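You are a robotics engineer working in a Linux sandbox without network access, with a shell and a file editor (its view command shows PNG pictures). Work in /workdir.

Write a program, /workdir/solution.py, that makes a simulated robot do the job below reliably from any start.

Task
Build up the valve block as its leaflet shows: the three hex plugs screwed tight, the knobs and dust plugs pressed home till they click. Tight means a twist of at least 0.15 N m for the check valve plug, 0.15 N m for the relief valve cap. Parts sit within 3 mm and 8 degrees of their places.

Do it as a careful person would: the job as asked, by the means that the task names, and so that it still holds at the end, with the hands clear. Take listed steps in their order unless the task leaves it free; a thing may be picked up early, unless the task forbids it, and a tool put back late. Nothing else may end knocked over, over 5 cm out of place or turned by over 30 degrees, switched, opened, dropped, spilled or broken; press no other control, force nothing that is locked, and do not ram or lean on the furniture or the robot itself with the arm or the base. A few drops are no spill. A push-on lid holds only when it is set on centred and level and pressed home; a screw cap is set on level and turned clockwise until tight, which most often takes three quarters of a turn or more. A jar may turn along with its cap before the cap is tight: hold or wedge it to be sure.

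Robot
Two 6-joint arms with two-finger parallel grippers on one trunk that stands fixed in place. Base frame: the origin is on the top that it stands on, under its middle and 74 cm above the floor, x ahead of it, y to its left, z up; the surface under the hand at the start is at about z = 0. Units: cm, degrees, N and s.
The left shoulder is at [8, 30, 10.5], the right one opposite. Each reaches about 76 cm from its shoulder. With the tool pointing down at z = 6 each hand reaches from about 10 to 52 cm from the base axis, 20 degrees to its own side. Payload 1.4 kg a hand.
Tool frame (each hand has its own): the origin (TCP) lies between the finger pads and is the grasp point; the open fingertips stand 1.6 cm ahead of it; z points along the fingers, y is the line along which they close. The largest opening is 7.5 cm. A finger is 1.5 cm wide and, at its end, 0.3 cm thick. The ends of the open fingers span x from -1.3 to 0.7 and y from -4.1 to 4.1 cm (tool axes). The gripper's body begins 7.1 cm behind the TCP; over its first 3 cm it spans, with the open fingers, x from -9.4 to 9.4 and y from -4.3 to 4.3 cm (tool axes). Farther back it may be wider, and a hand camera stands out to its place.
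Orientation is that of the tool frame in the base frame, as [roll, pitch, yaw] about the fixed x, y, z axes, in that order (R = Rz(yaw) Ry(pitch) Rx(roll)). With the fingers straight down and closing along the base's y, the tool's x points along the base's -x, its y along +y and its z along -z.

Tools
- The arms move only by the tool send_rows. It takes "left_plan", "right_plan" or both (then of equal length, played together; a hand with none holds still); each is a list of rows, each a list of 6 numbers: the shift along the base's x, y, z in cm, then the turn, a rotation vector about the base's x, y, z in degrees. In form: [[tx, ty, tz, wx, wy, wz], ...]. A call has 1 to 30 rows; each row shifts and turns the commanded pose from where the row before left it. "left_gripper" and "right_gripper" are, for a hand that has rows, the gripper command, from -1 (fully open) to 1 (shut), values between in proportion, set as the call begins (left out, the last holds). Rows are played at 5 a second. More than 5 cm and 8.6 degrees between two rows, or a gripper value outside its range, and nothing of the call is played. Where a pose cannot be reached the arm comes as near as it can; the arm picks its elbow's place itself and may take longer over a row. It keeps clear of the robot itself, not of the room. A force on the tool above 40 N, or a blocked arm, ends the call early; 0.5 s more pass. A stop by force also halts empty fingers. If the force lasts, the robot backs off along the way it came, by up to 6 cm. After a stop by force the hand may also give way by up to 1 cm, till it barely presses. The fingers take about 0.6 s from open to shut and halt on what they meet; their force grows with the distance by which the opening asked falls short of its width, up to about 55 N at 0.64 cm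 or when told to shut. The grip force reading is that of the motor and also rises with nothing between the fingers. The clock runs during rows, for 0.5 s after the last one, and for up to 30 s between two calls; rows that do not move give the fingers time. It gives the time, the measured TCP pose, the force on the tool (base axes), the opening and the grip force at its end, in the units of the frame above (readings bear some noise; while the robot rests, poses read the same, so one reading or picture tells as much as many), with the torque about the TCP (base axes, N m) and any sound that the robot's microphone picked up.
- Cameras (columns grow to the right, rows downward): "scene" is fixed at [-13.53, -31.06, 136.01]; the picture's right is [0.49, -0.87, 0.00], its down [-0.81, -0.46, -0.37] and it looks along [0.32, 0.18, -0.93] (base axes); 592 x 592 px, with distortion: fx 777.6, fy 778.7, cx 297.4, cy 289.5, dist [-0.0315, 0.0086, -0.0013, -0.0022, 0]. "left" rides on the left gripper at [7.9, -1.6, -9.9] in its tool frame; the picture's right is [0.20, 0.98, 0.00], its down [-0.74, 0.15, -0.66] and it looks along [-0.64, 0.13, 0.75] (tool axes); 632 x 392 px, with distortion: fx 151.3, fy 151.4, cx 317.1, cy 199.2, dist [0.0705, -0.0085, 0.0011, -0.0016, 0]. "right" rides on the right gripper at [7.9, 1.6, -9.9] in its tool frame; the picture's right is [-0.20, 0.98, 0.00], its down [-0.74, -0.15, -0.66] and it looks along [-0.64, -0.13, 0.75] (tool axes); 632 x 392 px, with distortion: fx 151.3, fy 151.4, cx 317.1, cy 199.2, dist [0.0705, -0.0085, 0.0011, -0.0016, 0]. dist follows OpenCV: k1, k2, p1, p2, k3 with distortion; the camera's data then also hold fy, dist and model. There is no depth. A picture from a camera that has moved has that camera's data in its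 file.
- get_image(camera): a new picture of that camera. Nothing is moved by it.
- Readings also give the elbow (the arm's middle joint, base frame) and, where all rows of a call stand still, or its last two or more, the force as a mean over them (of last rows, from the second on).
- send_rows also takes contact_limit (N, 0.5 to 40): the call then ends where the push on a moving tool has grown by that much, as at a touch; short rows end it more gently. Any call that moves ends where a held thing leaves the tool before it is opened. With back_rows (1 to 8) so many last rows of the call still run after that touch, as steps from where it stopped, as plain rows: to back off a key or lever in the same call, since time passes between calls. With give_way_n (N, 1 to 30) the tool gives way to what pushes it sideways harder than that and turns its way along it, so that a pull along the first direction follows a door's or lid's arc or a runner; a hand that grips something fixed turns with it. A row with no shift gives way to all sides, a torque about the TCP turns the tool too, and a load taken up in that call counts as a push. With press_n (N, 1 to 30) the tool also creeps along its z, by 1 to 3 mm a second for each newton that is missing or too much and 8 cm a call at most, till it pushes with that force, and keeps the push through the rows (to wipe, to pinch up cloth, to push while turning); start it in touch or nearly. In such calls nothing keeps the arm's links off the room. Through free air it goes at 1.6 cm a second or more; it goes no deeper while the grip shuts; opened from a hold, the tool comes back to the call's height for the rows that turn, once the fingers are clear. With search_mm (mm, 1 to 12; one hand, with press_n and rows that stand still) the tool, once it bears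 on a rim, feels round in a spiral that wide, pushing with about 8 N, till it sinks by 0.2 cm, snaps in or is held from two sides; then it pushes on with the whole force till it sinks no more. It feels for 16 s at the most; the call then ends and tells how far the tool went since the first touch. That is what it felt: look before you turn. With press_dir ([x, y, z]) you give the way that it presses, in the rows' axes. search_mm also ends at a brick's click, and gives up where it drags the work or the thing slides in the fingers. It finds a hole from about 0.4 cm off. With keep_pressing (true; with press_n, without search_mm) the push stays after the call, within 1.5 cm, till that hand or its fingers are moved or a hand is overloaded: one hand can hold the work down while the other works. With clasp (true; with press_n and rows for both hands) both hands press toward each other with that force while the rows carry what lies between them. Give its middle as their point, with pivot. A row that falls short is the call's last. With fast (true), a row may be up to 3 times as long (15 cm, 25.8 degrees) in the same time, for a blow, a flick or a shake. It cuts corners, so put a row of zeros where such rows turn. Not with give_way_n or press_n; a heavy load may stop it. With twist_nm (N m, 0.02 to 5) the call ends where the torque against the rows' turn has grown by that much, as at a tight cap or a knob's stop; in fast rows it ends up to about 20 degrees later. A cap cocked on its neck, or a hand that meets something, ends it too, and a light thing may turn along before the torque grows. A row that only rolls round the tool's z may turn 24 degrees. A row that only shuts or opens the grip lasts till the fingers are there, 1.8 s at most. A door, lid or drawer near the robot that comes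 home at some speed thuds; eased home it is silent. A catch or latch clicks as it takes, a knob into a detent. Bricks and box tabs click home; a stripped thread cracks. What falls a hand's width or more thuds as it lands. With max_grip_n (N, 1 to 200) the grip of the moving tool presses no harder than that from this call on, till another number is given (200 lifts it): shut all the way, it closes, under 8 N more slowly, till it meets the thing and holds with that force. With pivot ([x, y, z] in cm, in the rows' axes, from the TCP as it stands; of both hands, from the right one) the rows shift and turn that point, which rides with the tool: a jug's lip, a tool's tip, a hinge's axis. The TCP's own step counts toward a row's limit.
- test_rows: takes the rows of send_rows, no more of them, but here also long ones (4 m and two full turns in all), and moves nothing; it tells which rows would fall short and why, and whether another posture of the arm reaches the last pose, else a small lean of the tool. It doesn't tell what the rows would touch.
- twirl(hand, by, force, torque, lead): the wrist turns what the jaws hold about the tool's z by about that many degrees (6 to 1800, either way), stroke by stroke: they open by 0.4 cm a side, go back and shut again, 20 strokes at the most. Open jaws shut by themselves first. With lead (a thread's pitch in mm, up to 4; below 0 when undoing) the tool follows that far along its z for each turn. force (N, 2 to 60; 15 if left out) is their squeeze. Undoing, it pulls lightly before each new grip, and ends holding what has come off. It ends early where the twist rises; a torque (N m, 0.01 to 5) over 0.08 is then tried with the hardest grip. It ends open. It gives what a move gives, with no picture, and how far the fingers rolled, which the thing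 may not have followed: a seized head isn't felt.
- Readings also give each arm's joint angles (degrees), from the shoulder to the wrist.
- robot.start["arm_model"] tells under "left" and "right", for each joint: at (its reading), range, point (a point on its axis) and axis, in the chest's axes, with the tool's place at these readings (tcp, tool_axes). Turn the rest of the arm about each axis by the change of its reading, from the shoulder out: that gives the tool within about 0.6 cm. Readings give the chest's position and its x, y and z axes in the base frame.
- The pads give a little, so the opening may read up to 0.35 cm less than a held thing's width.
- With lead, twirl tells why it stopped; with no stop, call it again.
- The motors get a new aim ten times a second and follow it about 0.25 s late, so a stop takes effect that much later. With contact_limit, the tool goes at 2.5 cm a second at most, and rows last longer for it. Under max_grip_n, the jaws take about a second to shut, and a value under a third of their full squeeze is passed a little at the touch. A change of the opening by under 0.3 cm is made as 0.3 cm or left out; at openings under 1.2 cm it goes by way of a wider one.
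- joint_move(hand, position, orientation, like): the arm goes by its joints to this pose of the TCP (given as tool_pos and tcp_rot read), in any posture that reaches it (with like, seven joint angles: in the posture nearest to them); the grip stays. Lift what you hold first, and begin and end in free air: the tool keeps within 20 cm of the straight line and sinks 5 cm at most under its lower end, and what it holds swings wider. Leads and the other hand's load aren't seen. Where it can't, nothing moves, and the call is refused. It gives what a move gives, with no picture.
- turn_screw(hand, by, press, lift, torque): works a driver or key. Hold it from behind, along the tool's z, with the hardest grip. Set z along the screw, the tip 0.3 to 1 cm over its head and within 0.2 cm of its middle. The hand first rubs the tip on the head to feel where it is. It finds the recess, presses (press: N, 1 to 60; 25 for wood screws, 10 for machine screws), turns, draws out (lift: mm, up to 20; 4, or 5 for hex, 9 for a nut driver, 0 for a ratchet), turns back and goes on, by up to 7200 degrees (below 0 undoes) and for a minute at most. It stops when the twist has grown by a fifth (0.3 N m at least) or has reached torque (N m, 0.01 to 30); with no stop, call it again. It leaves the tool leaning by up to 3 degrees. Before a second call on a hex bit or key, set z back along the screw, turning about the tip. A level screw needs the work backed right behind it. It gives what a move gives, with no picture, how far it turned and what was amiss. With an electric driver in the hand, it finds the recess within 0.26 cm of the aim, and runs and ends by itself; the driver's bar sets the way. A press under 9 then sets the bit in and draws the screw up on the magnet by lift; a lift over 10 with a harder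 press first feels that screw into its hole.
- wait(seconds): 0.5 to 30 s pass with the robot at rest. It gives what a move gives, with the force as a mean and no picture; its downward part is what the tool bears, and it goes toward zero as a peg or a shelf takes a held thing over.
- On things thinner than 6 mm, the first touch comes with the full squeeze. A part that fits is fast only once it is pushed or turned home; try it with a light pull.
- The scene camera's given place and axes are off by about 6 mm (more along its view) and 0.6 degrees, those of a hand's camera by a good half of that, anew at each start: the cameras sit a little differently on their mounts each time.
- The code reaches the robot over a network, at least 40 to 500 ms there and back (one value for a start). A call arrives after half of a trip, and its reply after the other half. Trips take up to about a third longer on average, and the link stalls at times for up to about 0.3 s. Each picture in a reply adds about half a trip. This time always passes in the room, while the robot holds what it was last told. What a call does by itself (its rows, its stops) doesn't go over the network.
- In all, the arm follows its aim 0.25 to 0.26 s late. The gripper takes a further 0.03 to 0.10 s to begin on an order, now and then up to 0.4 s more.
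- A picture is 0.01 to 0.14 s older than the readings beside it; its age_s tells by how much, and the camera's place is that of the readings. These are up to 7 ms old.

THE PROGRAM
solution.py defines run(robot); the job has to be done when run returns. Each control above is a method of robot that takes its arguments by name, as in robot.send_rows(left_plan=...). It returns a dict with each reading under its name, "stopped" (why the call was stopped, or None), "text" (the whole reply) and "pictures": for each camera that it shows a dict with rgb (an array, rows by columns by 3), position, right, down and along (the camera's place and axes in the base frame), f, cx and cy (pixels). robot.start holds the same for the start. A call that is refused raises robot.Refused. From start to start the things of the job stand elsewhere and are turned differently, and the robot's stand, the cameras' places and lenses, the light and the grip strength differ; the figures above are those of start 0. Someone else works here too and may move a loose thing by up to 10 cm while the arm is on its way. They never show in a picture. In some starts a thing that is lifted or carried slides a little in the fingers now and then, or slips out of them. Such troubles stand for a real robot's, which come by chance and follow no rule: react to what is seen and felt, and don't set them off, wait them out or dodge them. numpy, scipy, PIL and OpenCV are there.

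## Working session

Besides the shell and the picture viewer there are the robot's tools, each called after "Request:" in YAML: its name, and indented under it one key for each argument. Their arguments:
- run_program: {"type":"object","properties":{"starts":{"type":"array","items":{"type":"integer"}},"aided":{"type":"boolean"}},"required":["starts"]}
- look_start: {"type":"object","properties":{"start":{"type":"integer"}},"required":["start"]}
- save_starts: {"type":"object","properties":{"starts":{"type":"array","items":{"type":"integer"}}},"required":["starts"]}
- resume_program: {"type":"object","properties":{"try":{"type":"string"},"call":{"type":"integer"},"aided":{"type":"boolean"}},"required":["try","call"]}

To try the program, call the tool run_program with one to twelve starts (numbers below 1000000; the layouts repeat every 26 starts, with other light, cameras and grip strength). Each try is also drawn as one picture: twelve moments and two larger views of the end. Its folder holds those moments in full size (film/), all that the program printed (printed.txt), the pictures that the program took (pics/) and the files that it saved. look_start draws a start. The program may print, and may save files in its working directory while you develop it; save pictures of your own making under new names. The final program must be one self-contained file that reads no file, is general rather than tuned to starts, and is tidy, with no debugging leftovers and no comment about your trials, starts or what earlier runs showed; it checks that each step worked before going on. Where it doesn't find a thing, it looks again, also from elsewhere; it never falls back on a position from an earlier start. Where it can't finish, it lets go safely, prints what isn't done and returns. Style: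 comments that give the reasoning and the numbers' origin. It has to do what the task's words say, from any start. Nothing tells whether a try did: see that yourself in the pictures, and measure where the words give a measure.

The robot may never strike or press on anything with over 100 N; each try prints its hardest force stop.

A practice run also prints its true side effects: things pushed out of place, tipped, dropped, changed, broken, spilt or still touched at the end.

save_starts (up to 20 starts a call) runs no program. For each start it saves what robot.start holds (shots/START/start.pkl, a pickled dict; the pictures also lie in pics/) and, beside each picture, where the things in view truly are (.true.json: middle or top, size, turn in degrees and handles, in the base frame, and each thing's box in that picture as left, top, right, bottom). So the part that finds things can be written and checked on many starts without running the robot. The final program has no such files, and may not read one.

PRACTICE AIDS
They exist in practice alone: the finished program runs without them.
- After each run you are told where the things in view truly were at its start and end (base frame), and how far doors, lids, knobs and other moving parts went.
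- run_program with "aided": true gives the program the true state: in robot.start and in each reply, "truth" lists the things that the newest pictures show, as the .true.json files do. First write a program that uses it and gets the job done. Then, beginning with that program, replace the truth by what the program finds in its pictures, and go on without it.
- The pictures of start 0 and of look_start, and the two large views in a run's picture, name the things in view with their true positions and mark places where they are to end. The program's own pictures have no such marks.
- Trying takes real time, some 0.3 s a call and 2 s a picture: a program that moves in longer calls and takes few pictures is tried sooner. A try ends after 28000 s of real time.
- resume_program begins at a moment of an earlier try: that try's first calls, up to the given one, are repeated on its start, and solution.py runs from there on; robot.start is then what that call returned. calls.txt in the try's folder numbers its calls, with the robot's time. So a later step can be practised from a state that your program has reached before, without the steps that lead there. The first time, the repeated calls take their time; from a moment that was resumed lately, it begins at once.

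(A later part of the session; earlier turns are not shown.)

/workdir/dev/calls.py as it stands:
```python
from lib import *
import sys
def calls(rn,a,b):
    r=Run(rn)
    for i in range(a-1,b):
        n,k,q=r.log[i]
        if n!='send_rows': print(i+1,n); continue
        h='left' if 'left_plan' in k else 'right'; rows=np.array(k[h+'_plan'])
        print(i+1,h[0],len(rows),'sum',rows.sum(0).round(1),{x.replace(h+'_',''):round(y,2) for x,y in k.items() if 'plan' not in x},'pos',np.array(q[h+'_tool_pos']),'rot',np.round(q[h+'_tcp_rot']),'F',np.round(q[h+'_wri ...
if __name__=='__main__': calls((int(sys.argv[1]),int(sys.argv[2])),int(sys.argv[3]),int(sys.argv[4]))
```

```bash
cd /workdir; cat src/50_room.py src/60_look.py; for s in 105 109 113; do echo == $s; head -c 5000 runs/029_start$s/notes.txt; done
```

```text
# ---------------------------------------------------------------------------------------------
# What the hands must keep clear of, and ways round it
# ---------------------------------------------------------------------------------------------

TRAY_TOP = 1.8
TRAY_HALF = np.array([11.0, 9.0, TRAY_TOP])
KIT_HALF = np.array([12.1, 11.6, TRAY_TOP])  # the tray of another kit, which stands to the left
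FOOT_HALF = np.array([2.1, BLOCK_HALF[1] + 2.6, 0.8])  # the block's two feet


def box_distance(points, centre, axes, half):
    beyond = np.abs((points - centre) @ axes) - half
    return norm(np.maximum(beyond, 0)) + np.minimum(beyond.max(-1), 0)


def rod_distance(points, centre, axis, radius, half):
    along = (points - centre) @ axis
    aside = norm(points - centre - along[..., None] * axis) - radius
    along = np.abs(along) - half
    return (np.hypot(np.maximum(aside, 0), np.maximum(along, 0))
            + np.minimum(np.maximum(aside, along), 0))


def meets_box(eye, rays, reach, centre, axes, half):
    """Which rays from the eye enter a box within that reach."""
    rays, eye = rays @ axes, (eye - centre) @ axes
    ends = np.stack([-half - eye, half - eye], -2) / np.where(rays == 0, 1e-9, rays)[..., None, :]
    enter, leave = ends.min(-2).max(-1), ends.max(-2).min(-1)
    return (enter < leave) & (leave > 0) & (enter < reach)


class Room:
    """The bench with all that stands on it, as boxes and rods."""

    def __init__(self, arms):
        self.arms = arms
        self.block = None
        self.trays = []  # (centre, axes, half sizes)
        self.kit, self.pegs = [], []
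        self.parts, self.fitted = [], []  # the loose parts, and those built in
        self.surveyed = False
        # Until the leaflet is found, it is taken to be as near as it could stand.
        self.leaflets = [self.board(43.0, 0.0, 0.0, 120.0)]
        self.random = np.random.default_rng(0)

    @staticmethod
    def board(x, y, heading, half_width):
        """A leaflet on its stand, by the middle of its foot. It leans back by 18 degrees."""
        axes = turn([0, 0, heading]) @ turn([0, 18, 0])
        half = np.array([5.0, half_width, 20.0])
        return np.array([x, y, 0]) + axes @ [half[0], 0, half[2] - 4], axes, half

    def boxes(self):
        boxes = self.trays + self.kit + self.leaflets
        if not self.surveyed:  # nothing on the bench is taller than a spool in its tray
            boxes = boxes + [(np.zeros(3), np.eye(3), np.array([99, 199, 8.3]))]
        if self.block is not None:
            middle, axes = self.block.origin, self.block.axes
            boxes = boxes + [
                (middle * [1, 1, 0], axes, np.r_[BLOCK_HALF, TOP]),
                (middle * [1, 1, 0], axes, FOOT_HALF),
                (middle + [0, -69, 0], np.eye(3), np.array([99, 20, 99]))]  # the bench's end wall
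        return boxes

    def level(self, point):
        """The height of what a part at that place (any stack) stands on."""
        flat = np.asarray(point) * [1, 1, 0]
        return np.max([np.zeros(flat.shape[:-1])] + [
            half[2] * (box_distance(flat, centre, axes, half) < 0)
            for centre, axes, half in self.boxes() if half[2] < 8], axis=0)

    def unclear(self, view, points, level, grey=False):
        """Where a view cannot tell about parts that stand on that level.

        That is where something is in front, and for grey parts also where grey things are behind.
        """
        way = points - view.eye
        reach, rays = norm(way), unit(way)
        if grey:
            reach = np.maximum(reach, (level - view.eye[2]) / np.minimum(rays[..., 2], -1e-3) + 0.3)
        unclear = lookup(view.hidden, view.pixel(points)) > 0
        plates = [(arm.base, np.eye(3), np.array([3.9, 10.3, 0.5])) for arm in self.arms]
        for box in self.boxes() + plates:
            if box[2][2] > level + 0.1 and not (grey and any(box is tray for tray in self.trays)):
                unclear |= meets_box(view.eye, rays, reach, box[0], box[1], box[2] + 0.15 * grey)
        for tray in self.trays if grey and level < 1 else ():
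            unclear |= meets_box(view.eye, rays, norm(way), *tray)
        for centre, radius in zip(*view.bulk):
            along = rays @ (centre - view.eye)
            unclear |= ((norm(centre - view.eye) ** 2 - along ** 2 < radius ** 2)
                        & (along > 0) & (along < reach + radius * grey))
        return unclear

    def rods(self, skip=()):
        rods = [(np.zeros(3), UP, 5.0, 4.5), (np.array([-1.0, 0, 0]), UP, 3.0, 60.0)]  # the mast
        rods += [(arm.base, UP, 5.0, 13.5) for arm in self.arms] + self.pegs
        for part in self.parts + self.fitted:
            if part not in skip:
                rods += part.rods()
        return rods

    def clearance(self, arm, joints, opening, load=None, skip=(), now=False):
        """The least gap between the arm at these joint angles (any stack) and anything else.

        The leaflet, the wall and the robot itself are known less well and count as nearer.
        The other arm counts as folded away, unless the question is about now.
        """
        centres, radii = arm.balls(joints, opening, load)
        gap = centres[..., 2].copy()
        for box in self.boxes():
            gap = np.minimum(gap, box_distance(centres, *box) - (0.7 if box[2][2] > 15 else 0))
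        low, high = centres.reshape(-1, 3).min(0) - 12, centres.reshape(-1, 3).max(0) + 12
        for rod in self.rods(skip):
            if (low[:2] < rod[0][:2]).all() and (rod[0][:2] < high[:2]).all():
                gap = np.minimum(gap, rod_distance(centres, *rod))
        gap = (gap - radii).min(-1)
        points = arm.chain(joints)[2]
        shoulder, elbow = points[..., 1, None, :], points[..., 2, None, :]
        hand, hand_radii = centres[..., :-4, :], radii[:-4]
        share = np.clip(((hand - shoulder) * (elbow - shoulder)).sum(-1)
                        / norm(elbow - shoulder) ** 2, 0, 1)[..., None]
        gap = np.minimum(gap, (norm(hand - shoulder - share * (elbow - shoulder))
                               - hand_radii - 3.3).min(-1))
        # With the wrist over the arm's own foot, the least error swings the whole arm about.
        gap = np.minimum(gap, norm((points[..., 4, :] - arm.base)[..., :2]) - 8)
        for other in self.arms:
            if other is not arm:
                for centre, radius in zip(*other.bulk(None if now else other.home)):
                    gap = np.minimum(gap, (norm(centres - centre) - radii - radius - 1.5).min(-1))
        return gap

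    def route(self, arm, goal, opening, margin=1.5):
        """Joint angles to pass on the way to a goal.

        The shortest way through a net of random postures; a link is checked only once a
        shortest way uses it.
        """
        start = arm.joints

        def gaps(joints):
            return self.clearance(arm, joints, opening, arm.load, now=True)

        def length(first, second):
            return norm((first - second) * [0.6, 0.6, 0.5, 0.3, 0.3, 0.15])

        ends = gaps(np.array([start, goal]))

        def passable(first, second):
            count = int(length(first, second) / 1.2) + 2
            joints = first + np.linspace(0, 1, count)[:, None] * (second - first)
            # Near either end the arm may be as close to things as it is there.
            needed = np.minimum.reduce([np.full(count, margin)] + [
                gap - 0.15 + 0.12 * length(joints, end) for gap, end in zip(ends, (start, goal))])
            return (gaps(joints) >= needed).all()

        if passable(start, goal):
            return goal[None]
        for scatter in (0.6, 1.2, 2.0):
            vias = start + self.random.uniform(-0.4, 1.4, (300, 1)).clip(0, 1) * (goal - start)
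            vias = vias + self.random.normal(size=(300, 6)) * scatter * [8, 14, 14, 12, 8, 12]
            vias = np.clip(vias, *(arm.limits.T + arm.offsets + [[3], [-3]]))
            nodes = np.vstack([start, goal, vias[gaps(vias) > margin + 0.3][:70]])
            cost = length(nodes[:, None], nodes) + 4
            checked = np.zeros(cost.shape, bool)
            for _ in range(120):
                before = dijkstra(cost, indices=1, return_predecessors=True)[1]
                if before[0] < 0:
                    break
                way = [0]
                while way[-1] != 1:
                    way.append(before[way[-1]])
                for i, j in zip(way, way[1:]):
                    if not checked[i, j] and not passable(nodes[i], nodes[j]):
                        cost[i, j] = cost[j, i] = 0
                        break
                    checked[i, j] = checked[j, i] = True
                else:
                    return nodes[way[1:]]
        raise Trouble("there is no clear way")
# ---------------------------------------------------------------------------------------------
# Getting about and getting one's bearings
# ---------------------------------------------------------------------------------------------


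def aimed(heading, tilt=0.0, roll=0.0):
    """Tool axes: turned about the vertical, the fingertips tilted away from the hand's camera."""
    heading, tilt, roll = (np.asarray(angle, float)[..., None] for angle in (heading, tilt, roll))
    return turn(heading * UP) @ turn(tilt * [0, -1, 0]) @ turn(roll * [1, 0, 0]) @ DOWN


class Bench:
    """The two arms in their room: how they get about, and how they find out where they are."""

    def __init__(self, robot):
        self.robot = robot
        self.arms = [Arm(robot, "left"), Arm(robot, "right")]
        self.room = Room(self.arms)
        self.sightings = []
        self.views = []
        self.able = []  # the arms that are calibrated

    @property
    def block(self):
        return self.room.block

    def make_room(self, arm):
        for other in self.arms:
            if other is not arm and not other.folded:
                other.follow(self.room.route(other, other.home, other.width), speed=25, rest=1)

    def travel(self, arm, goal, opening=None, rest=4):
        self.make_room(arm)
        path = self.room.route(arm, goal, max(arm.width, opening or 0))
        if not arm.follow(path, speed=15 if arm.load else 25, rest=rest, opening=opening):
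            raise Trouble(f"the {arm.hand} arm did not get there")

    def snap(self, arm):
        """A hand's picture, with what its own hand and the rest of the robot hide in it."""
        return self.furnish(arm.picture())

    def furnish(self, view):
        view.hidden = hand_mask(view.arm, view.opening)
        bulks = [[column[4 * (arm is view.arm):] for column in arm.bulk()] for arm in self.arms]
        mast = [np.outer([0, 4, 8, 12, 16, 20], UP), np.array([5.6, 5.6, 3.5, 3.5, 3.5, 3.5])]
        view.bulk = [np.concatenate(column) for column in zip(mast, *bulks)]
        return view

    def lookouts(self, arm, low, high, count=500, heights=(12, 16)):
        """Random postures in free air, with the TCP over that part of the bench."""
        random = self.room.random
        points = np.c_[random.uniform(low, high, (count, 2)), random.uniform(*heights, count)]
        outward = np.degrees(np.arctan2(*(points - arm.base).T[1::-1]))
        axes = turn(outward[:, None] * UP) @ turn(random.uniform(0, 30, (count, 1)) * [0, -1, 0])
        axes = axes @ aimed(random.uniform(-105, 105, count), 0, random.uniform(-8, 8, count))
        joints, reached = arm.solve(points, axes)
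        joints = joints[reached]
        return joints[self.room.clearance(arm, joints, WIDE) > 1.5] if len(joints) else joints

    def sight(self, view, reaches=(4, 2.5, 1.5), spread=(0.15, 0.4)):
        """Fits a hand's view to the block, and learns from it. None if the block is not seen."""
        fitted, agree, share = self.block.fit(view, view.hidden, reaches, spread)
        if agree < 60 or share < 0.5:
            return None
        self.sightings.append((view.arm, view.motors, self.block.local(fitted.eye),
                               self.block.axes.T @ fitted.axes))
        return fitted

    def find_mount(self, arm):
        views = []
        for opening in (WIDE, 0.0, 2.8):
            arm.hold(5, opening)
            views.append(arm.picture())
        fit_mount(arm, views)

    def calibrate_arm(self, arm):
        """Looks at the block from six unlike postures and fits the joints' offsets to that."""
        middle = self.block.origin[:2]
        postures = self.lookouts(arm, middle - [16, 22], middle + [12, 22], 900)
        hidden = hand_mask(arm, WIDE)
        worth = np.array([self.block.in_sight(view, hidden).sum()
                          / max(norm(view.eye - self.block.origin), 17) ** 2
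                          for view in map(arm.view_from, postures)])
        if (worth > 0.2).sum() < 6:
            return False
        postures = postures[worth >= max(0.2, np.sort(worth)[-40:][0])]
        visited, good = [arm.joints], 0
        for _ in range(12):
            apart = np.min([norm((postures - joints) * [1, 1, 1, 1, 1, 0.4])
                            for joints in visited], axis=0)
            goal = postures[apart.argmax() if good else apart.argmin() if len(visited) == 1
                            else self.room.random.integers(len(postures))]
            visited.append(goal)
            self.travel(arm, goal, WIDE)
            view = self.snap(arm)
            self.views.append(view)
            if not (good and self.sight(view, (7, 5, 3, 2, 1.5), (0.5, 1.0))):
                found = spot_block(view, hidden)
                if found is None:
                    continue
                block, fitted = found
                self.sightings.append((arm, view.motors, block.local(fitted.eye),
                                       block.axes.T @ fitted.axes))
            calibrate(self.arms, self.block, self.sightings)
            good += 1
            if good == 6:
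                break
        return good >= 3

    def find_block(self):
        """The block, roughly: from the pictures at hand, or else by looking about."""
        found = spot_block(View(self.robot.start["pictures"]["scene"]))
        for attempt in range(16):
            if found:
                return found[0]
            arm = self.arms[attempt % 2]
            postures = self.lookouts(arm, [14, -40], [30, 40], 200)
            target = [26, (0, -10, 10, -25, -20, 25, 30, -35)[attempt // 2], TOP]
            hidden = hand_mask(arm, WIDE)
            probe = Block(*target[:2], 0)
            worth = [probe.in_sight(view, hidden).sum() / max(norm(view.eye - target), 24) ** 2
                     for view in map(arm.view_from, postures)]
            self.travel(arm, postures[np.argmax(worth)], WIDE)
            found = spot_block(arm.picture(), hidden)
        raise Trouble("the block was not found")

    def bearings(self):
        for arm in self.arms:
            self.find_mount(arm)
        self.room.block = self.find_block()
        for arm in sorted(self.arms, key=lambda arm: norm(arm.base - self.block.origin)):
            if self.calibrate_arm(arm):
                self.able.append(arm)
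        for view in self.views:
            view.eye, view.axes = view.arm.camera(view.motors + view.arm.offsets)
        for arm in self.able:
            arm.tint = bench_tint([view for view in self.views if view.arm is arm], self.block)
        self.views = [view for view in self.views if view.arm in self.able]
        for view in self.views:
            view.cache.clear()

    def ground_seen(self, view, hidden, cells):
        """Which cells of the bench a view shows from near enough and steeply enough."""
        way = cells - view.eye
        good = view.holds(cells, 12) & (norm(way) < 33) & (-way[:, 2] > 0.55 * norm(way))
        good &= lookup(hidden, view.pixel(cells)) == 0
        for share in (0.3, 0.65, 1.0):  # the block may be in the way
            point = cells - way * share * (TOP - cells[:, 2:]) / -way[:, 2:]
            good &= (np.abs(self.block.local(point)[:, :2]) > BLOCK_HALF + 0.2).any(1)
        return good

    def survey(self, middle=None, radius=np.inf, views=()):
        """Yields new views till they and the given ones show that part of the bench."""
        x, y = np.meshgrid(np.arange(2, 52, 1.5), np.arange(-47, 43, 1.5) + self.block.origin[1])
        cells = np.c_[x.ravel(), y.ravel(), np.ones(x.size)]
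        cells = cells[(np.abs(self.block.local(cells)[:, :2]) > BLOCK_HALF + 0.8).any(1)]
        if middle is None:
            cells = cells[cells[:, 0] > 4]
        else:
            cells = cells[norm((cells - middle)[:, :2]) < radius]
        for arm in self.arms:
            cells = cells[norm(cells - arm.base) > 6]
        if not len(cells):
            return
        unseen = np.ones(len(cells), bool)
        hidden = {arm: hand_mask(arm, WIDE, 8) for arm in self.able}
        for view in views:
            unseen &= ~self.ground_seen(view, hidden[view.arm], cells)
        nearest = np.array([norm(cells - arm.base) for arm in self.able]).argmin(0)
        for arm in sorted(self.able, key=lambda arm: -norm(arm.joints - arm.home)):
            own = nearest == self.able.index(arm)
            if (own & unseen).sum() < 3:
                continue
            postures = self.lookouts(arm, cells[own, :2].min(0) - 10, cells[own, :2].max(0) + 10,
                                     800)
            sees = np.array([self.ground_seen(arm.view_from(joints), hidden[arm], cells)
                             for joints in postures]).reshape(-1, len(cells))
            while (gain := (sees & unseen & own).sum(1)).max(initial=0) >= 3:
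                best = (gain / (norm(postures - arm.joints) + 300)).argmax()
                self.travel(arm, postures[best], WIDE)
                view = self.snap(arm)
                unseen &= ~(self.ground_seen(view, hidden[arm], cells) | sees[best])
                yield view

    def look_at(self, part, unlike=()):
        """A near view of a part from a free posture, if possible from another side than these."""
        level, grey = self.room.level(part.centre), part.kind.colour in GREYS
        probes = part.centre + np.vstack([np.zeros(3), part.kind.radius * circle(6)])
        options = []
        for arm in self.able:
            hidden = hand_mask(arm, WIDE, 6)
            for joints in self.lookouts(arm, part.centre[:2] - 14, part.centre[:2] + 14, 300,
                                        (level + 5, 14)):
                view = arm.view_from(joints)
                view.hidden, view.bulk = hidden, ((), ())
                way = view.eye - part.centre
                if view.holds(probes, 25).all():
                    clear = 1 - self.room.unclear(view, probes, level, grey).mean()
                    fresh = min([0.8] + [norm(unit(way) - unit(other.eye - part.centre))
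                                         for other in unlike])
                    options.append((clear ** 3 * (0.3 + fresh) / max(norm(way), 15), arm, joints))
        if not options:
            raise Trouble(f"there is no view of the {part.kind.name}")
        _, arm, joints = max(options, key=lambda option: option[0])
        self.travel(arm, joints, WIDE)
        return self.snap(arm)
== 105
[45 p21 91s]     STOP right stopped in row 19 (right hand): the arm was blocked (forearm on something outside); the commanded pose is now the measured one []
[45 p21 91s]   !! travel Trouble the right arm did not get there
[45 p21 91s] Traceback (most recent call last):
  File "solution.py", line 2501, in run
    try: _main(r)
         ~~~~~^^^
  File "solution.py", line 2654, in _main
    elif 'MODE' in globals(): MODE(robot)
                              ~~~~^^^^^^^
  File "solution.py", line 2658, in MODE
    job=Job(robot); job.prepare(); T,off=truth_parts(job)
                    ~~~~~~~~~~~^^
  File "solution.py", line 2584, in g
    try: r=f(self,*a,**k)
           ~^^^^^^^^^^^^^
  File "solution.py", line 2435, in prepare
    views = self.views + list(self.survey(views=self.views))
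                         ~~~~^^^^^^^^^^^^^^^^^^^^^^^^^^^^^^^
  File "solution.py", line 1796, in survey
    self.travel(arm, postures[best], WIDE)
    ~~~~~~~~~~~^^^^^^^^^^^^^^^^^^^^^^^^^^^
  File "solution.py", line 2584, in g
    try: r=f(self,*a,**k)
           ~^^^^^^^^^^^^^
  File "solution.py", line 1652, in travel
    raise Trouble(f"the {arm.hand} arm did not get there")
<run_path>.Trouble: the right arm did not get there

== 109
[70 p32 139s] block [26.26 -0.17  6.5 ] able ['left', 'right'] cpu 21
[70 p32 139s]     <valve spool [39.53 25.95  4.45] t0 g1.3 m0.24>
[70 p32 139s]     <check valve o-ring [22.34 32.12  2.88] t0 g3.9 m0.61>
[70 p32 139s]     <valve spool [ 39.65 -26.37   4.45] t0 g0.9 m0.15>
[70 p32 139s]     <check valve o-ring [ 22.26 -32.55   2.88] t0 g4.3 m0.63>
[70 p32 139s]     <relief valve o-ring [ 33.86 -32.58   2.88] t0 g4.6 m0.58>
[70 p32 139s]     <relief valve cap [ 23.42 -21.17   3.4 ] t0 g8.0 m0.62>
[70 p32 139s]     <check valve plug [15.13 -4.3   1.35] t0 g6.2 m0.76>
[70 p32 139s]     <check valve plug [14.5  33.56  1.35] t0 g7.0 m0.62>
[70 p32 139s]     <spool knob [40.5  -9.24  1.25] t0 g4.1 m0.78>
[70 p32 139s]     <blue dust plug [39.94 -4.57  1.15] t0 g4.1 m0.68>
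[70 p32 139s]     <relief poppet [40.16  1.88  0.9 ] t0 g3.7 m0.74>
[70 p32 139s]     <red dust plug [11.86 10.01  1.15] t0 g4.0 m0.67>
[70 p32 139s]     <check spring [ 31.95 -38.36   1.  ] t0 g3.6 m0.73>
[70 p32 139s]     <check spring [16.64 12.69  1.  ] t0 g3.5 m0.68>
[70 p32 139s]     <relief spring [43.49 23.09  1.35] t0 g3.9 m0.54>
[70 p32 139s]     <spool knob [45.85  6.99  1.25] t0 g2.7 m0.75>
[70 p32 139s]     <return spring [ 18.38 -12.36   1.1 ] t0 g2.6 m0.65>
[70 p32 139s]     <return spring [33.22  6.67  1.1 ] t0 g2.2 m0.58>
[70 p32 139s]     <steel ball [36.29  8.9   0.95] t0 g0.7 m0.35>
[70 p32 139s]     <steel ball [ 17.72 -23.01   0.95] t0 g0.8 m0.32>
[70 p32 139s] NOTE odd [('spool knob', [46.1, 6.9, 1.3], 180)]
[72 p33 165s]   look_at <spool knob [40.5  -9.24  1.25] t0 g4.1 m0.78>  -> pic33 | 
[75 p34 175s]   look_at <spool knob [40.5  -9.24  1.25] t0 g4.1 m0.78> pic33 -> pic34 | 
[79 p35 187s]   look_at <spool knob [45.85  6.99  1.25] t0 g2.7 m0.75>  -> pic35 | 
[82 p36 199s]   look_at <spool knob [45.85  6.99  1.25] t0 g2.7 m0.75> pic35 -> pic36 | 
[82 p36 199s] FIT [check valve plug +6.6] cpu 25
[82 p36 199s] SNAP 82 [check valve plug +6.6]
[108 p36 199s]   !! plan_grip Trouble there is no way to take the check valve plug
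[108 p36 199s]   RECOVER
[110 p36 207s] FIT [check valve plug +6.6] cpu 25
[110 p36 207s] SNAP 110 [check valve plug +6.6]
[136 p36 207s]   !! plan_grip Trouble there is no way to take the check valve plug
[136 p36 207s]   RECOVER
[138 p36 215s] FIT [check valve plug +6.6] cpu 26
[138 p36 215s] SNAP 138 [check valve plug +6.6]
[164 p36 215s]   !! plan_grip Trouble there is no way to take the check valve plug
[164 p36 215s]   RECOVER
[166 p36 223s] FIT [check valve plug +6.6] cpu 27
[166 p36 223s] SNAP 166 [check valve plug +6.6]
[192 p36 223s]   !! plan_grip Trouble there is no way to take the check valve plug
[192 p36 223s]   RECOVER
[193 p36 229s] FIT [check valve plug +6.6] cpu 27
[193 p36 229s] SNAP 193 [check valve plug +6.6]
[219 p36 229s]   !! plan_grip Trouble there is no way to take the check valve plug
[219 p36 229s]   RECOVER
[220 p36 235s] FIT [check valve plug +6.6] cpu 28
[220 p36 235s] SNAP 220 [check valve plug +6.6]
[246 p36 235s]   !! plan_grip Trouble there is no way to take the check valve plug
[246 p36 235s]   RECOVER
[247 p36 241s] FIT [check valve plug +6.6] cpu 29
[247 p36 241s] SNAP 247 [check valve plug +6.6]
[273 p36 241s]   !! plan_grip Trouble there is no way to take the check valve plug
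== 113
[66 p29 131s] block [ 26.23 -10.13   6.5 ] able ['right', 'left'] cpu 17
[66 p29 131s]     <valve spool [38.09 17.89  4.45] t0 g1.9 m0.32>
[66 p29 131s]     <check valve o-ring [20.63 23.8   2.88] t0 g3.0 m0.51>
[66 p29 131s]     <valve spool [ 40.18 -38.97   4.45] t0 g1.4 m0.24>
[66 p29 131s]     <check valve o-ring [ 22.67 -44.77   2.88] t0 g4.9 m0.71>
[66 p29 131s]     <relief valve o-ring [ 34.26 -45.06   2.88] t0 g5.4 m0.70>
[66 p29 131s]     <relief valve cap [ 13.52 -40.36   1.6 ] t0 g9.1 m0.82>
[66 p29 131s]     <check spring [ 23.18 -28.24   1.  ] t0 g4.2 m0.86>
[66 p29 131s]     <red dust plug [14.1  -9.12  1.15] t0 g4.2 m0.75>
[66 p29 131s]     <check valve plug [ 47.7  -35.28   1.35] t0 g5.9 m0.53>
[66 p29 131s]     <spool knob [34.04  4.65  1.25] t0 g3.9 m0.78>
[66 p29 131s]     <blue dust plug [39.68 -1.23  1.15] t0 g4.2 m0.71>
[66 p29 131s]     <relief spring [14.98 18.34  1.1 ] t90 g4.2 m0.62>
[66 p29 131s]     <spool knob [ 14.93 -34.3    1.25] t0 g3.3 m0.64>
[66 p29 131s]     <return spring [ 39.   -33.66   2.9 ] t0 g2.9 m0.66>
[66 p29 131s]     <relief poppet [13.67  2.15  0.9 ] t0 g2.9 m0.62>
[66 p29 131s]     <check spring [18.81 -4.29  1.  ] t0 g2.7 m0.59>
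[66 p29 131s]     <return spring [32.61 28.52  0.7 ] t90 g2.1 m0.61>
[66 p29 131s]     <steel ball [ 40.18 -16.82   0.95] t0 g1.0 m0.50>
[66 p29 131s]     <steel ball [34.87 14.    2.75] t0 g1.0 m0.41>
[66 p29 131s] NOTE odd [('return spring', [32.7, 28.8, 0.7], 90), ('relief spring', [15.0, 18.2, 1.0], 90)]
[68 p30 151s]   look_at <spool knob [34.04  4.65  1.25] t0 g3.9 m0.78>  -> pic30 | 
[71 p31 160s]   look_at <spool knob [34.04  4.65  1.25] t0 g3.9 m0.78> pic30 -> pic31 | 
[74 p32 168s]   look_at <spool knob [ 14.93 -34.3    1.25] t0 g3.3 m0.64>  -> pic32 | 
[76 p33 173s]   look_at <spool knob [ 14.93 -34.3    1.25] t0 g3.3 m0.64> pic32 -> pic33 | 
[76 p33 173s] FIT [relief spring +0.0] cpu 19
[76 p33 173s] SNAP 76 [relief spring +0.0]
[82 p33 173s]   plan_grip <relief spring [14.98 18.34  1.1 ] t90 g4.2 m0.62> [relief spring +0.0] -> grip(left tilt 24 op 3.5 direct False q [ 69. -34. 151.  56. 113.  72.]) | 
[85 p34 180s]   recheck <relief spring [14.98 18.34  1.1 ] t90 g4.2 m0.62> pic34 -> <relief spring [15.1  18.28  1.1 ] t90 g4.5 m0.63> | truth-belief [-0.1  -0.08 -0.1 ] tilt 90
[86 p34 180s]   plan_grip <relief spring [15.1  18.28  1.1 ] t90 g4.5 m0.63> [relief spring +0.0] grip(left tilt 24 op 3.5 direct False q [ 69. -34. 151.  56. 113.  72.]) -> grip(left tilt 24 op 3.5 direct False q [ 68. -36. 152.  54. 112.  66.]) | 
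[91 p34 185s]   touch grip(left tilt 24 op 3.5 direct False q [ 68. -36. 152.  54. 112.  66.]) -> 0.007619868872503904 | 
[93 p35 187s]     look <relief spring [15.06 18.34  1.1 ] t90 g5.2 m0.66> shift [-0.05  0.05  0.  ] truth-belief [-0.06 -0.14 -0.1 ] tilt 90
[99 p36 197s]   in_hand left pic36 -> <relief spring [-0.45  0.    1.28] t114 g3.0 m0.51> | shift [ 0.33  0.   -0.15]
[99 p36 197s]   take grip(left tilt 24 op 3.5 direct False q [ 68. -36. 152.  54. 112.  66.]) <relief spring [15.06 18.34  1.1 ] t90 g4.5 m0.63> pic34 -> None | pic36 w 2.11 truth-belief(tool) [-0.13 -0.13  0.09] tilt 90
[106 p36 210s]   set_down left [relief spring +0.0] -> None | 
[107 p36 210s]   plan_grip <relief spring [15.   15.87  1.72] t25 g2.0 m2.00> [relief spring +0.0] -> grip(left tilt 0 op 3.5 direct False q [ 66. -14. 137.  57.  90. -34.]) | 
[109 p37 214s]   recheck <relief spring [15.   15.87  1.72] t25 g2.0 m2.00> pic37 -> <relief spring [14.66 15.31  1.35] t0 g5.5 m0.70> | truth-belief [-0.06 -0.21  0.05] tilt 0
[110 p37 214s]   plan_grip <relief spring [14.66 15.31  1.35] t0 g5.5 m0.70> [relief spring +0.0] grip(left tilt 0 op 3.5 direct False q [ 66. -14. 137.  57.  90. -34.]) -> grip(left tilt 0 op 3.5 direct True q [ 66. -11. 136.  55.  90. -24.]) | 
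[115 p37 220s]   touch grip(left tilt 0 op 3.5 direct True q [ 66. -11. 136.  55.  90. -24.]) -> -0.10233465402943373 | 
[117 p38 221s]     look <relief spring [14.72 15.47  1.35] t0 g5.1 m0.66> shift [0.05 0.11 0.  ] truth-belief [-0.12 -0.37  0.05] tilt 0
[122 p39 230s]   in_hand left pic39 -> <relief spring [-0.06  0.    1.99] t180 g3.8 m0.62> | shift [-0.04  0.    0.  ]
[122 p39 230s]   take grip(left tilt 0 op 3.5 direct True q [ 66. -11. 136.  55.  90. -24.]) <relief spring [14.72 15.47  1.35] t0 g5.5 m0.70> pic37 -> None | pic39 w 2.08 truth-belief(tool) [-0.24 -0.04  0.21] tilt 1
[125 p40 235s]   hover left [relief spring +0.0] ->  | pic40 w 2.08 truth-belief(tool) [-0.37  0.02  0.29] tilt 1 again [-0. -0.  0.] m0.52 local [ 0.05 -0.11 -0.01]
[132 p40 250s]   set_down left [relief spring +0.0] -> None | 
[133 p41 250s] FIT [return spring +3.3] cpu 22
[133 p41 250s] SNAP 133 [return spring +3.3]
[133 p41 250s]   plan_grip <return spring [32.61 28.52  0.7 ] t90 g2.1 m0.61> [return spring +3.3] -> grip(left tilt 12 op 2.7 direct False q [  3.   2. 126.  49.  78. -77.]) | 
[137 p43 257s]   look_at <return spring [32.61 28.52  0.7 ] t90 g2.1 m0.61> -> pic43 | 
```

```bash
cd /workdir && tail -n +42 runs/029_start113/notes.txt | cut -c1-260 | head -60; cd dev; python calls.py 29 105 43 45
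```

```text
[122 p39 230s]   take grip(left tilt 0 op 3.5 direct True q [ 66. -11. 136.  55.  90. -24.]) <relief spring [14.72 15.47  1.35] t0 g5.5 m0.70> pic37 -> None | pic39 w 2.08 truth-belief(tool) [-0.24 -0.04  0.21] tilt 1
[125 p40 235s]   hover left [relief spring +0.0] ->  | pic40 w 2.08 truth-belief(tool) [-0.37  0.02  0.29] tilt 1 again [-0. -0.  0.] m0.52 local [ 0.05 -0.11 -0.01]
[132 p40 250s]   set_down left [relief spring +0.0] -> None | 
[133 p41 250s] FIT [return spring +3.3] cpu 22
[133 p41 250s] SNAP 133 [return spring +3.3]
[133 p41 250s]   plan_grip <return spring [32.61 28.52  0.7 ] t90 g2.1 m0.61> [return spring +3.3] -> grip(left tilt 12 op 2.7 direct False q [  3.   2. 126.  49.  78. -77.]) | 
[137 p43 257s]   look_at <return spring [32.61 28.52  0.7 ] t90 g2.1 m0.61> -> pic43 | 
[137 p43 257s]   recheck <return spring [32.61 28.52  0.7 ] t90 g2.1 m0.61> pic43 -> <return spring [32.55 28.94  0.7 ] t90 g2.2 m0.60> | truth-belief [ 0.15 -0.14 -0.  ] tilt 90
[137 p43 257s]   plan_grip <return spring [32.55 28.94  0.7 ] t90 g2.2 m0.60> [return spring +3.3] grip(left tilt 12 op 2.7 direct False q [  3.   2. 126.  49.  78. -77.]) -> grip(left tilt 12 op 2.7 direct False q [  3.   2. 126.  49.  78. -77.]) | 
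[145 p43 268s]   touch grip(left tilt 12 op 2.7 direct False q [  3.   2. 126.  49.  78. -77.]) -> 0.1886177501727011 | 
[151 p45 276s]   in_hand left pic45 -> <return spring [ 0.18 -0.    1.36] t78 g1.7 m0.57> | shift [ 0.1  -0.   -0.02]
[151 p45 276s]   take grip(left tilt 12 op 2.7 direct False q [  3.   2. 126.  49.  78. -77.]) <return spring [32.59 28.93  0.7 ] t90 g2.2 m0.60> pic43 -> None | pic45 w 1.35 truth-belief(tool) [-0.34  0.18 -0.15] tilt 90
[152 p45 280s]     STOP left None ["left hand out of reach, approached as far as the arm can: row 13 (row 13: the arm would meet the robot's body; short by 1.4 cm and 2.0 degrees)"]
[152 p45 280s]   !! travel Trouble the left arm did not get there
[152 p45 280s]   RECOVER
[163 p45 298s]   set_down left [return spring +3.3] -> None | 
[163 p45 298s] FIT [return spring +3.3] cpu 24
[163 p45 298s] SNAP 163 [return spring +3.3]
[163 p45 298s]   plan_grip <return spring [15.   -2.13  1.25] t53 g2.0 m2.00> [return spring +3.3] -> grip(left tilt 0 op 2.7 direct False q [76. 27. 93. 60. 90. -4.]) | 
[165 p46 301s]   recheck <return spring [15.   -2.13  1.25] t53 g2.0 m2.00> pic46 -> <return spring [14.82 -3.57  1.1 ] t0 g1.5 m0.37> | truth-belief [-0.02 -0.43 -0.4 ] tilt 90
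[165 p46 301s]   plan_grip <return spring [14.82 -3.57  1.1 ] t0 g1.5 m0.37> [return spring +3.3] -> grip(right tilt 0 op 2.7 direct True q [ 71.  14. 112.  55.  90.   1.]) | 
[168 p47 312s]   recheck <return spring [14.82 -3.57  1.1 ] t0 g1.5 m0.37> pic47 -> <return spring [15.1  -3.93  0.7 ] t90 g3.0 m0.73> | truth-belief [-0.3  -0.07 -0.  ] tilt 90
[168 p47 312s]   plan_grip <return spring [15.1  -3.93  0.7 ] t90 g3.0 m0.73> [return spring +3.3] grip(right tilt 0 op 2.7 direct True q [ 71.  14. 112.  55.  90.   1.]) -> grip(right tilt 0 op 2.7 direct False q [ 72.  14. 114.  52.  90.  -8.]) | 
[173 p47 320s]   touch grip(right tilt 0 op 2.7 direct False q [ 72.  14. 114.  52.  90.  -8.]) -> -0.2428062481288916 | 
[175 p48 321s]     look <return spring [15.08 -4.05  0.7 ] t90 g3.0 m0.68> shift [0.05 0.   0.  ] truth-belief [-0.28  0.05 -0.  ] tilt 90
[179 p49 328s]   in_hand right pic49 -> <return spring [-0.02  0.    1.25] t90 g1.2 m0.41> | shift [0.02 0.   0.  ]
[179 p49 328s]   take grip(right tilt 0 op 2.7 direct False q [ 72.  14. 114.  52.  90.  -8.]) <return spring [15.08 -4.05  0.7 ] t90 g3.0 m0.73> pic47 -> None | pic49 w 1.39 truth-belief(tool) [-0.09  0.22  0.24] tilt 91
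[180 p49 336s]     STOP right None ["right hand out of reach, approached as far as the arm can: row 28 (row 28: the arm would meet the robot's body; short by 2.0 cm and 5.0 degrees)"]
[180 p49 336s]   !! travel Trouble the right arm did not get there
[180 p49 336s]   RECOVER
[182 p49 339s]     STOP right None ["right hand out of reach, approached as far as the arm can: row 1 (row 1: the arm would meet the robot's body; short by 0.8 cm and 1.0 degrees)"]
[182 p49 339s]   !! travel Trouble the right arm did not get there
[182 p49 339s]   RECOVER
[184 p49 342s]     STOP right None ["right hand out of reach, approached as far as the arm can: row 2 (row 2: the arm would meet the robot's body; short by 1.1 cm and 4.0 degrees)"]
[184 p49 342s]   !! travel Trouble the right arm did not get there
[184 p49 342s]   RECOVER
[186 p49 345s]     STOP right None ["right hand out of reach, approached as far as the arm can: row 1 (row 1: the arm would meet the robot's body; short by 0.5 cm and 1.0 degrees)"]
[186 p49 345s]   !! travel Trouble the right arm did not get there
[186 p49 345s]   RECOVER
[188 p49 349s]     STOP right None ["right hand out of reach, approached as far as the arm can: row 2 (row 2: the arm would meet the robot's body; short by 1.3 cm and 4.0 degrees)"]
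[188 p49 349s]   !! travel Trouble the right arm did not get there
[188 p49 349s]   RECOVER
[190 p49 352s]     STOP right None ["right hand out of reach, approached as far as the arm can: row 2 (row 2: the arm would meet the robot's body; short by 0.9 cm and 2.0 degrees)"]
[190 p49 352s]   !! travel Trouble the right arm did not get there
[190 p49 352s] FIT [spool knob -3.3] cpu 30
[190 p49 352s] SNAP 190 [spool knob -3.3]
[260 p49 352s]   !! plan_grip Trouble there is no way to take the spool knob
[260 p49 352s]   RECOVER
[262 p49 363s]     STOP right None ["right hand out of reach, approached as far as the arm can: row 1 (row 1: the arm would meet the robot's body; short by 0.4 cm and 0.0 degrees)"]
[262 p49 363s]   !! travel Trouble the right arm did not get there
[262 p49 363s]   RECOVER
[264 p49 366s]     STOP right None ["right hand out of reach, approached as far as the arm can: row 1 (row 1: the arm would meet the robot's body; short by 0.5 cm and 0.0 degrees)"]
[264 p49 366s]   !! travel Trouble the right arm did not get there
[264 p49 366s]   RECOVER
[266 p49 369s]     STOP right None ["right hand out of reach, approached as far as the arm can: row 1 (row 1: the arm would meet the robot's body; short by 0.6 cm and 0.0 degrees)"]
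[266 p49 369s]   !! travel Trouble the right arm did not get there
[266 p49 369s]   RECOVER
[268 p49 372s]     STOP right None ["right hand out of reach, approached as far as the arm can: row 1 (row 1: the arm would meet the robot's body; short by 0.5 cm and 0.0 degrees)"]
[268 p49 372s]   !! travel Trouble the right arm did not get there
[268 p49 372s]   RECOVER
43 r 9 sum [  7.5  -4.7   0.1   3.3 -15.8 -21.2] {'gripper': -1.0} pos [ 38.99 -31.21  12.66] rot [168.   2.  96.] F [1. 0. 0.] w 7.49  
44 get_image
45 r 21 sum [-27.4   7.9   2.2  -4.  -11.6 102.1] {'gripper': -1.0} pos [ 12.83 -23.12  15.38] rot [ 166.   15. -166.] F [ 1.  0. -0.] w 7.49 stopped in row 19 (r 
```

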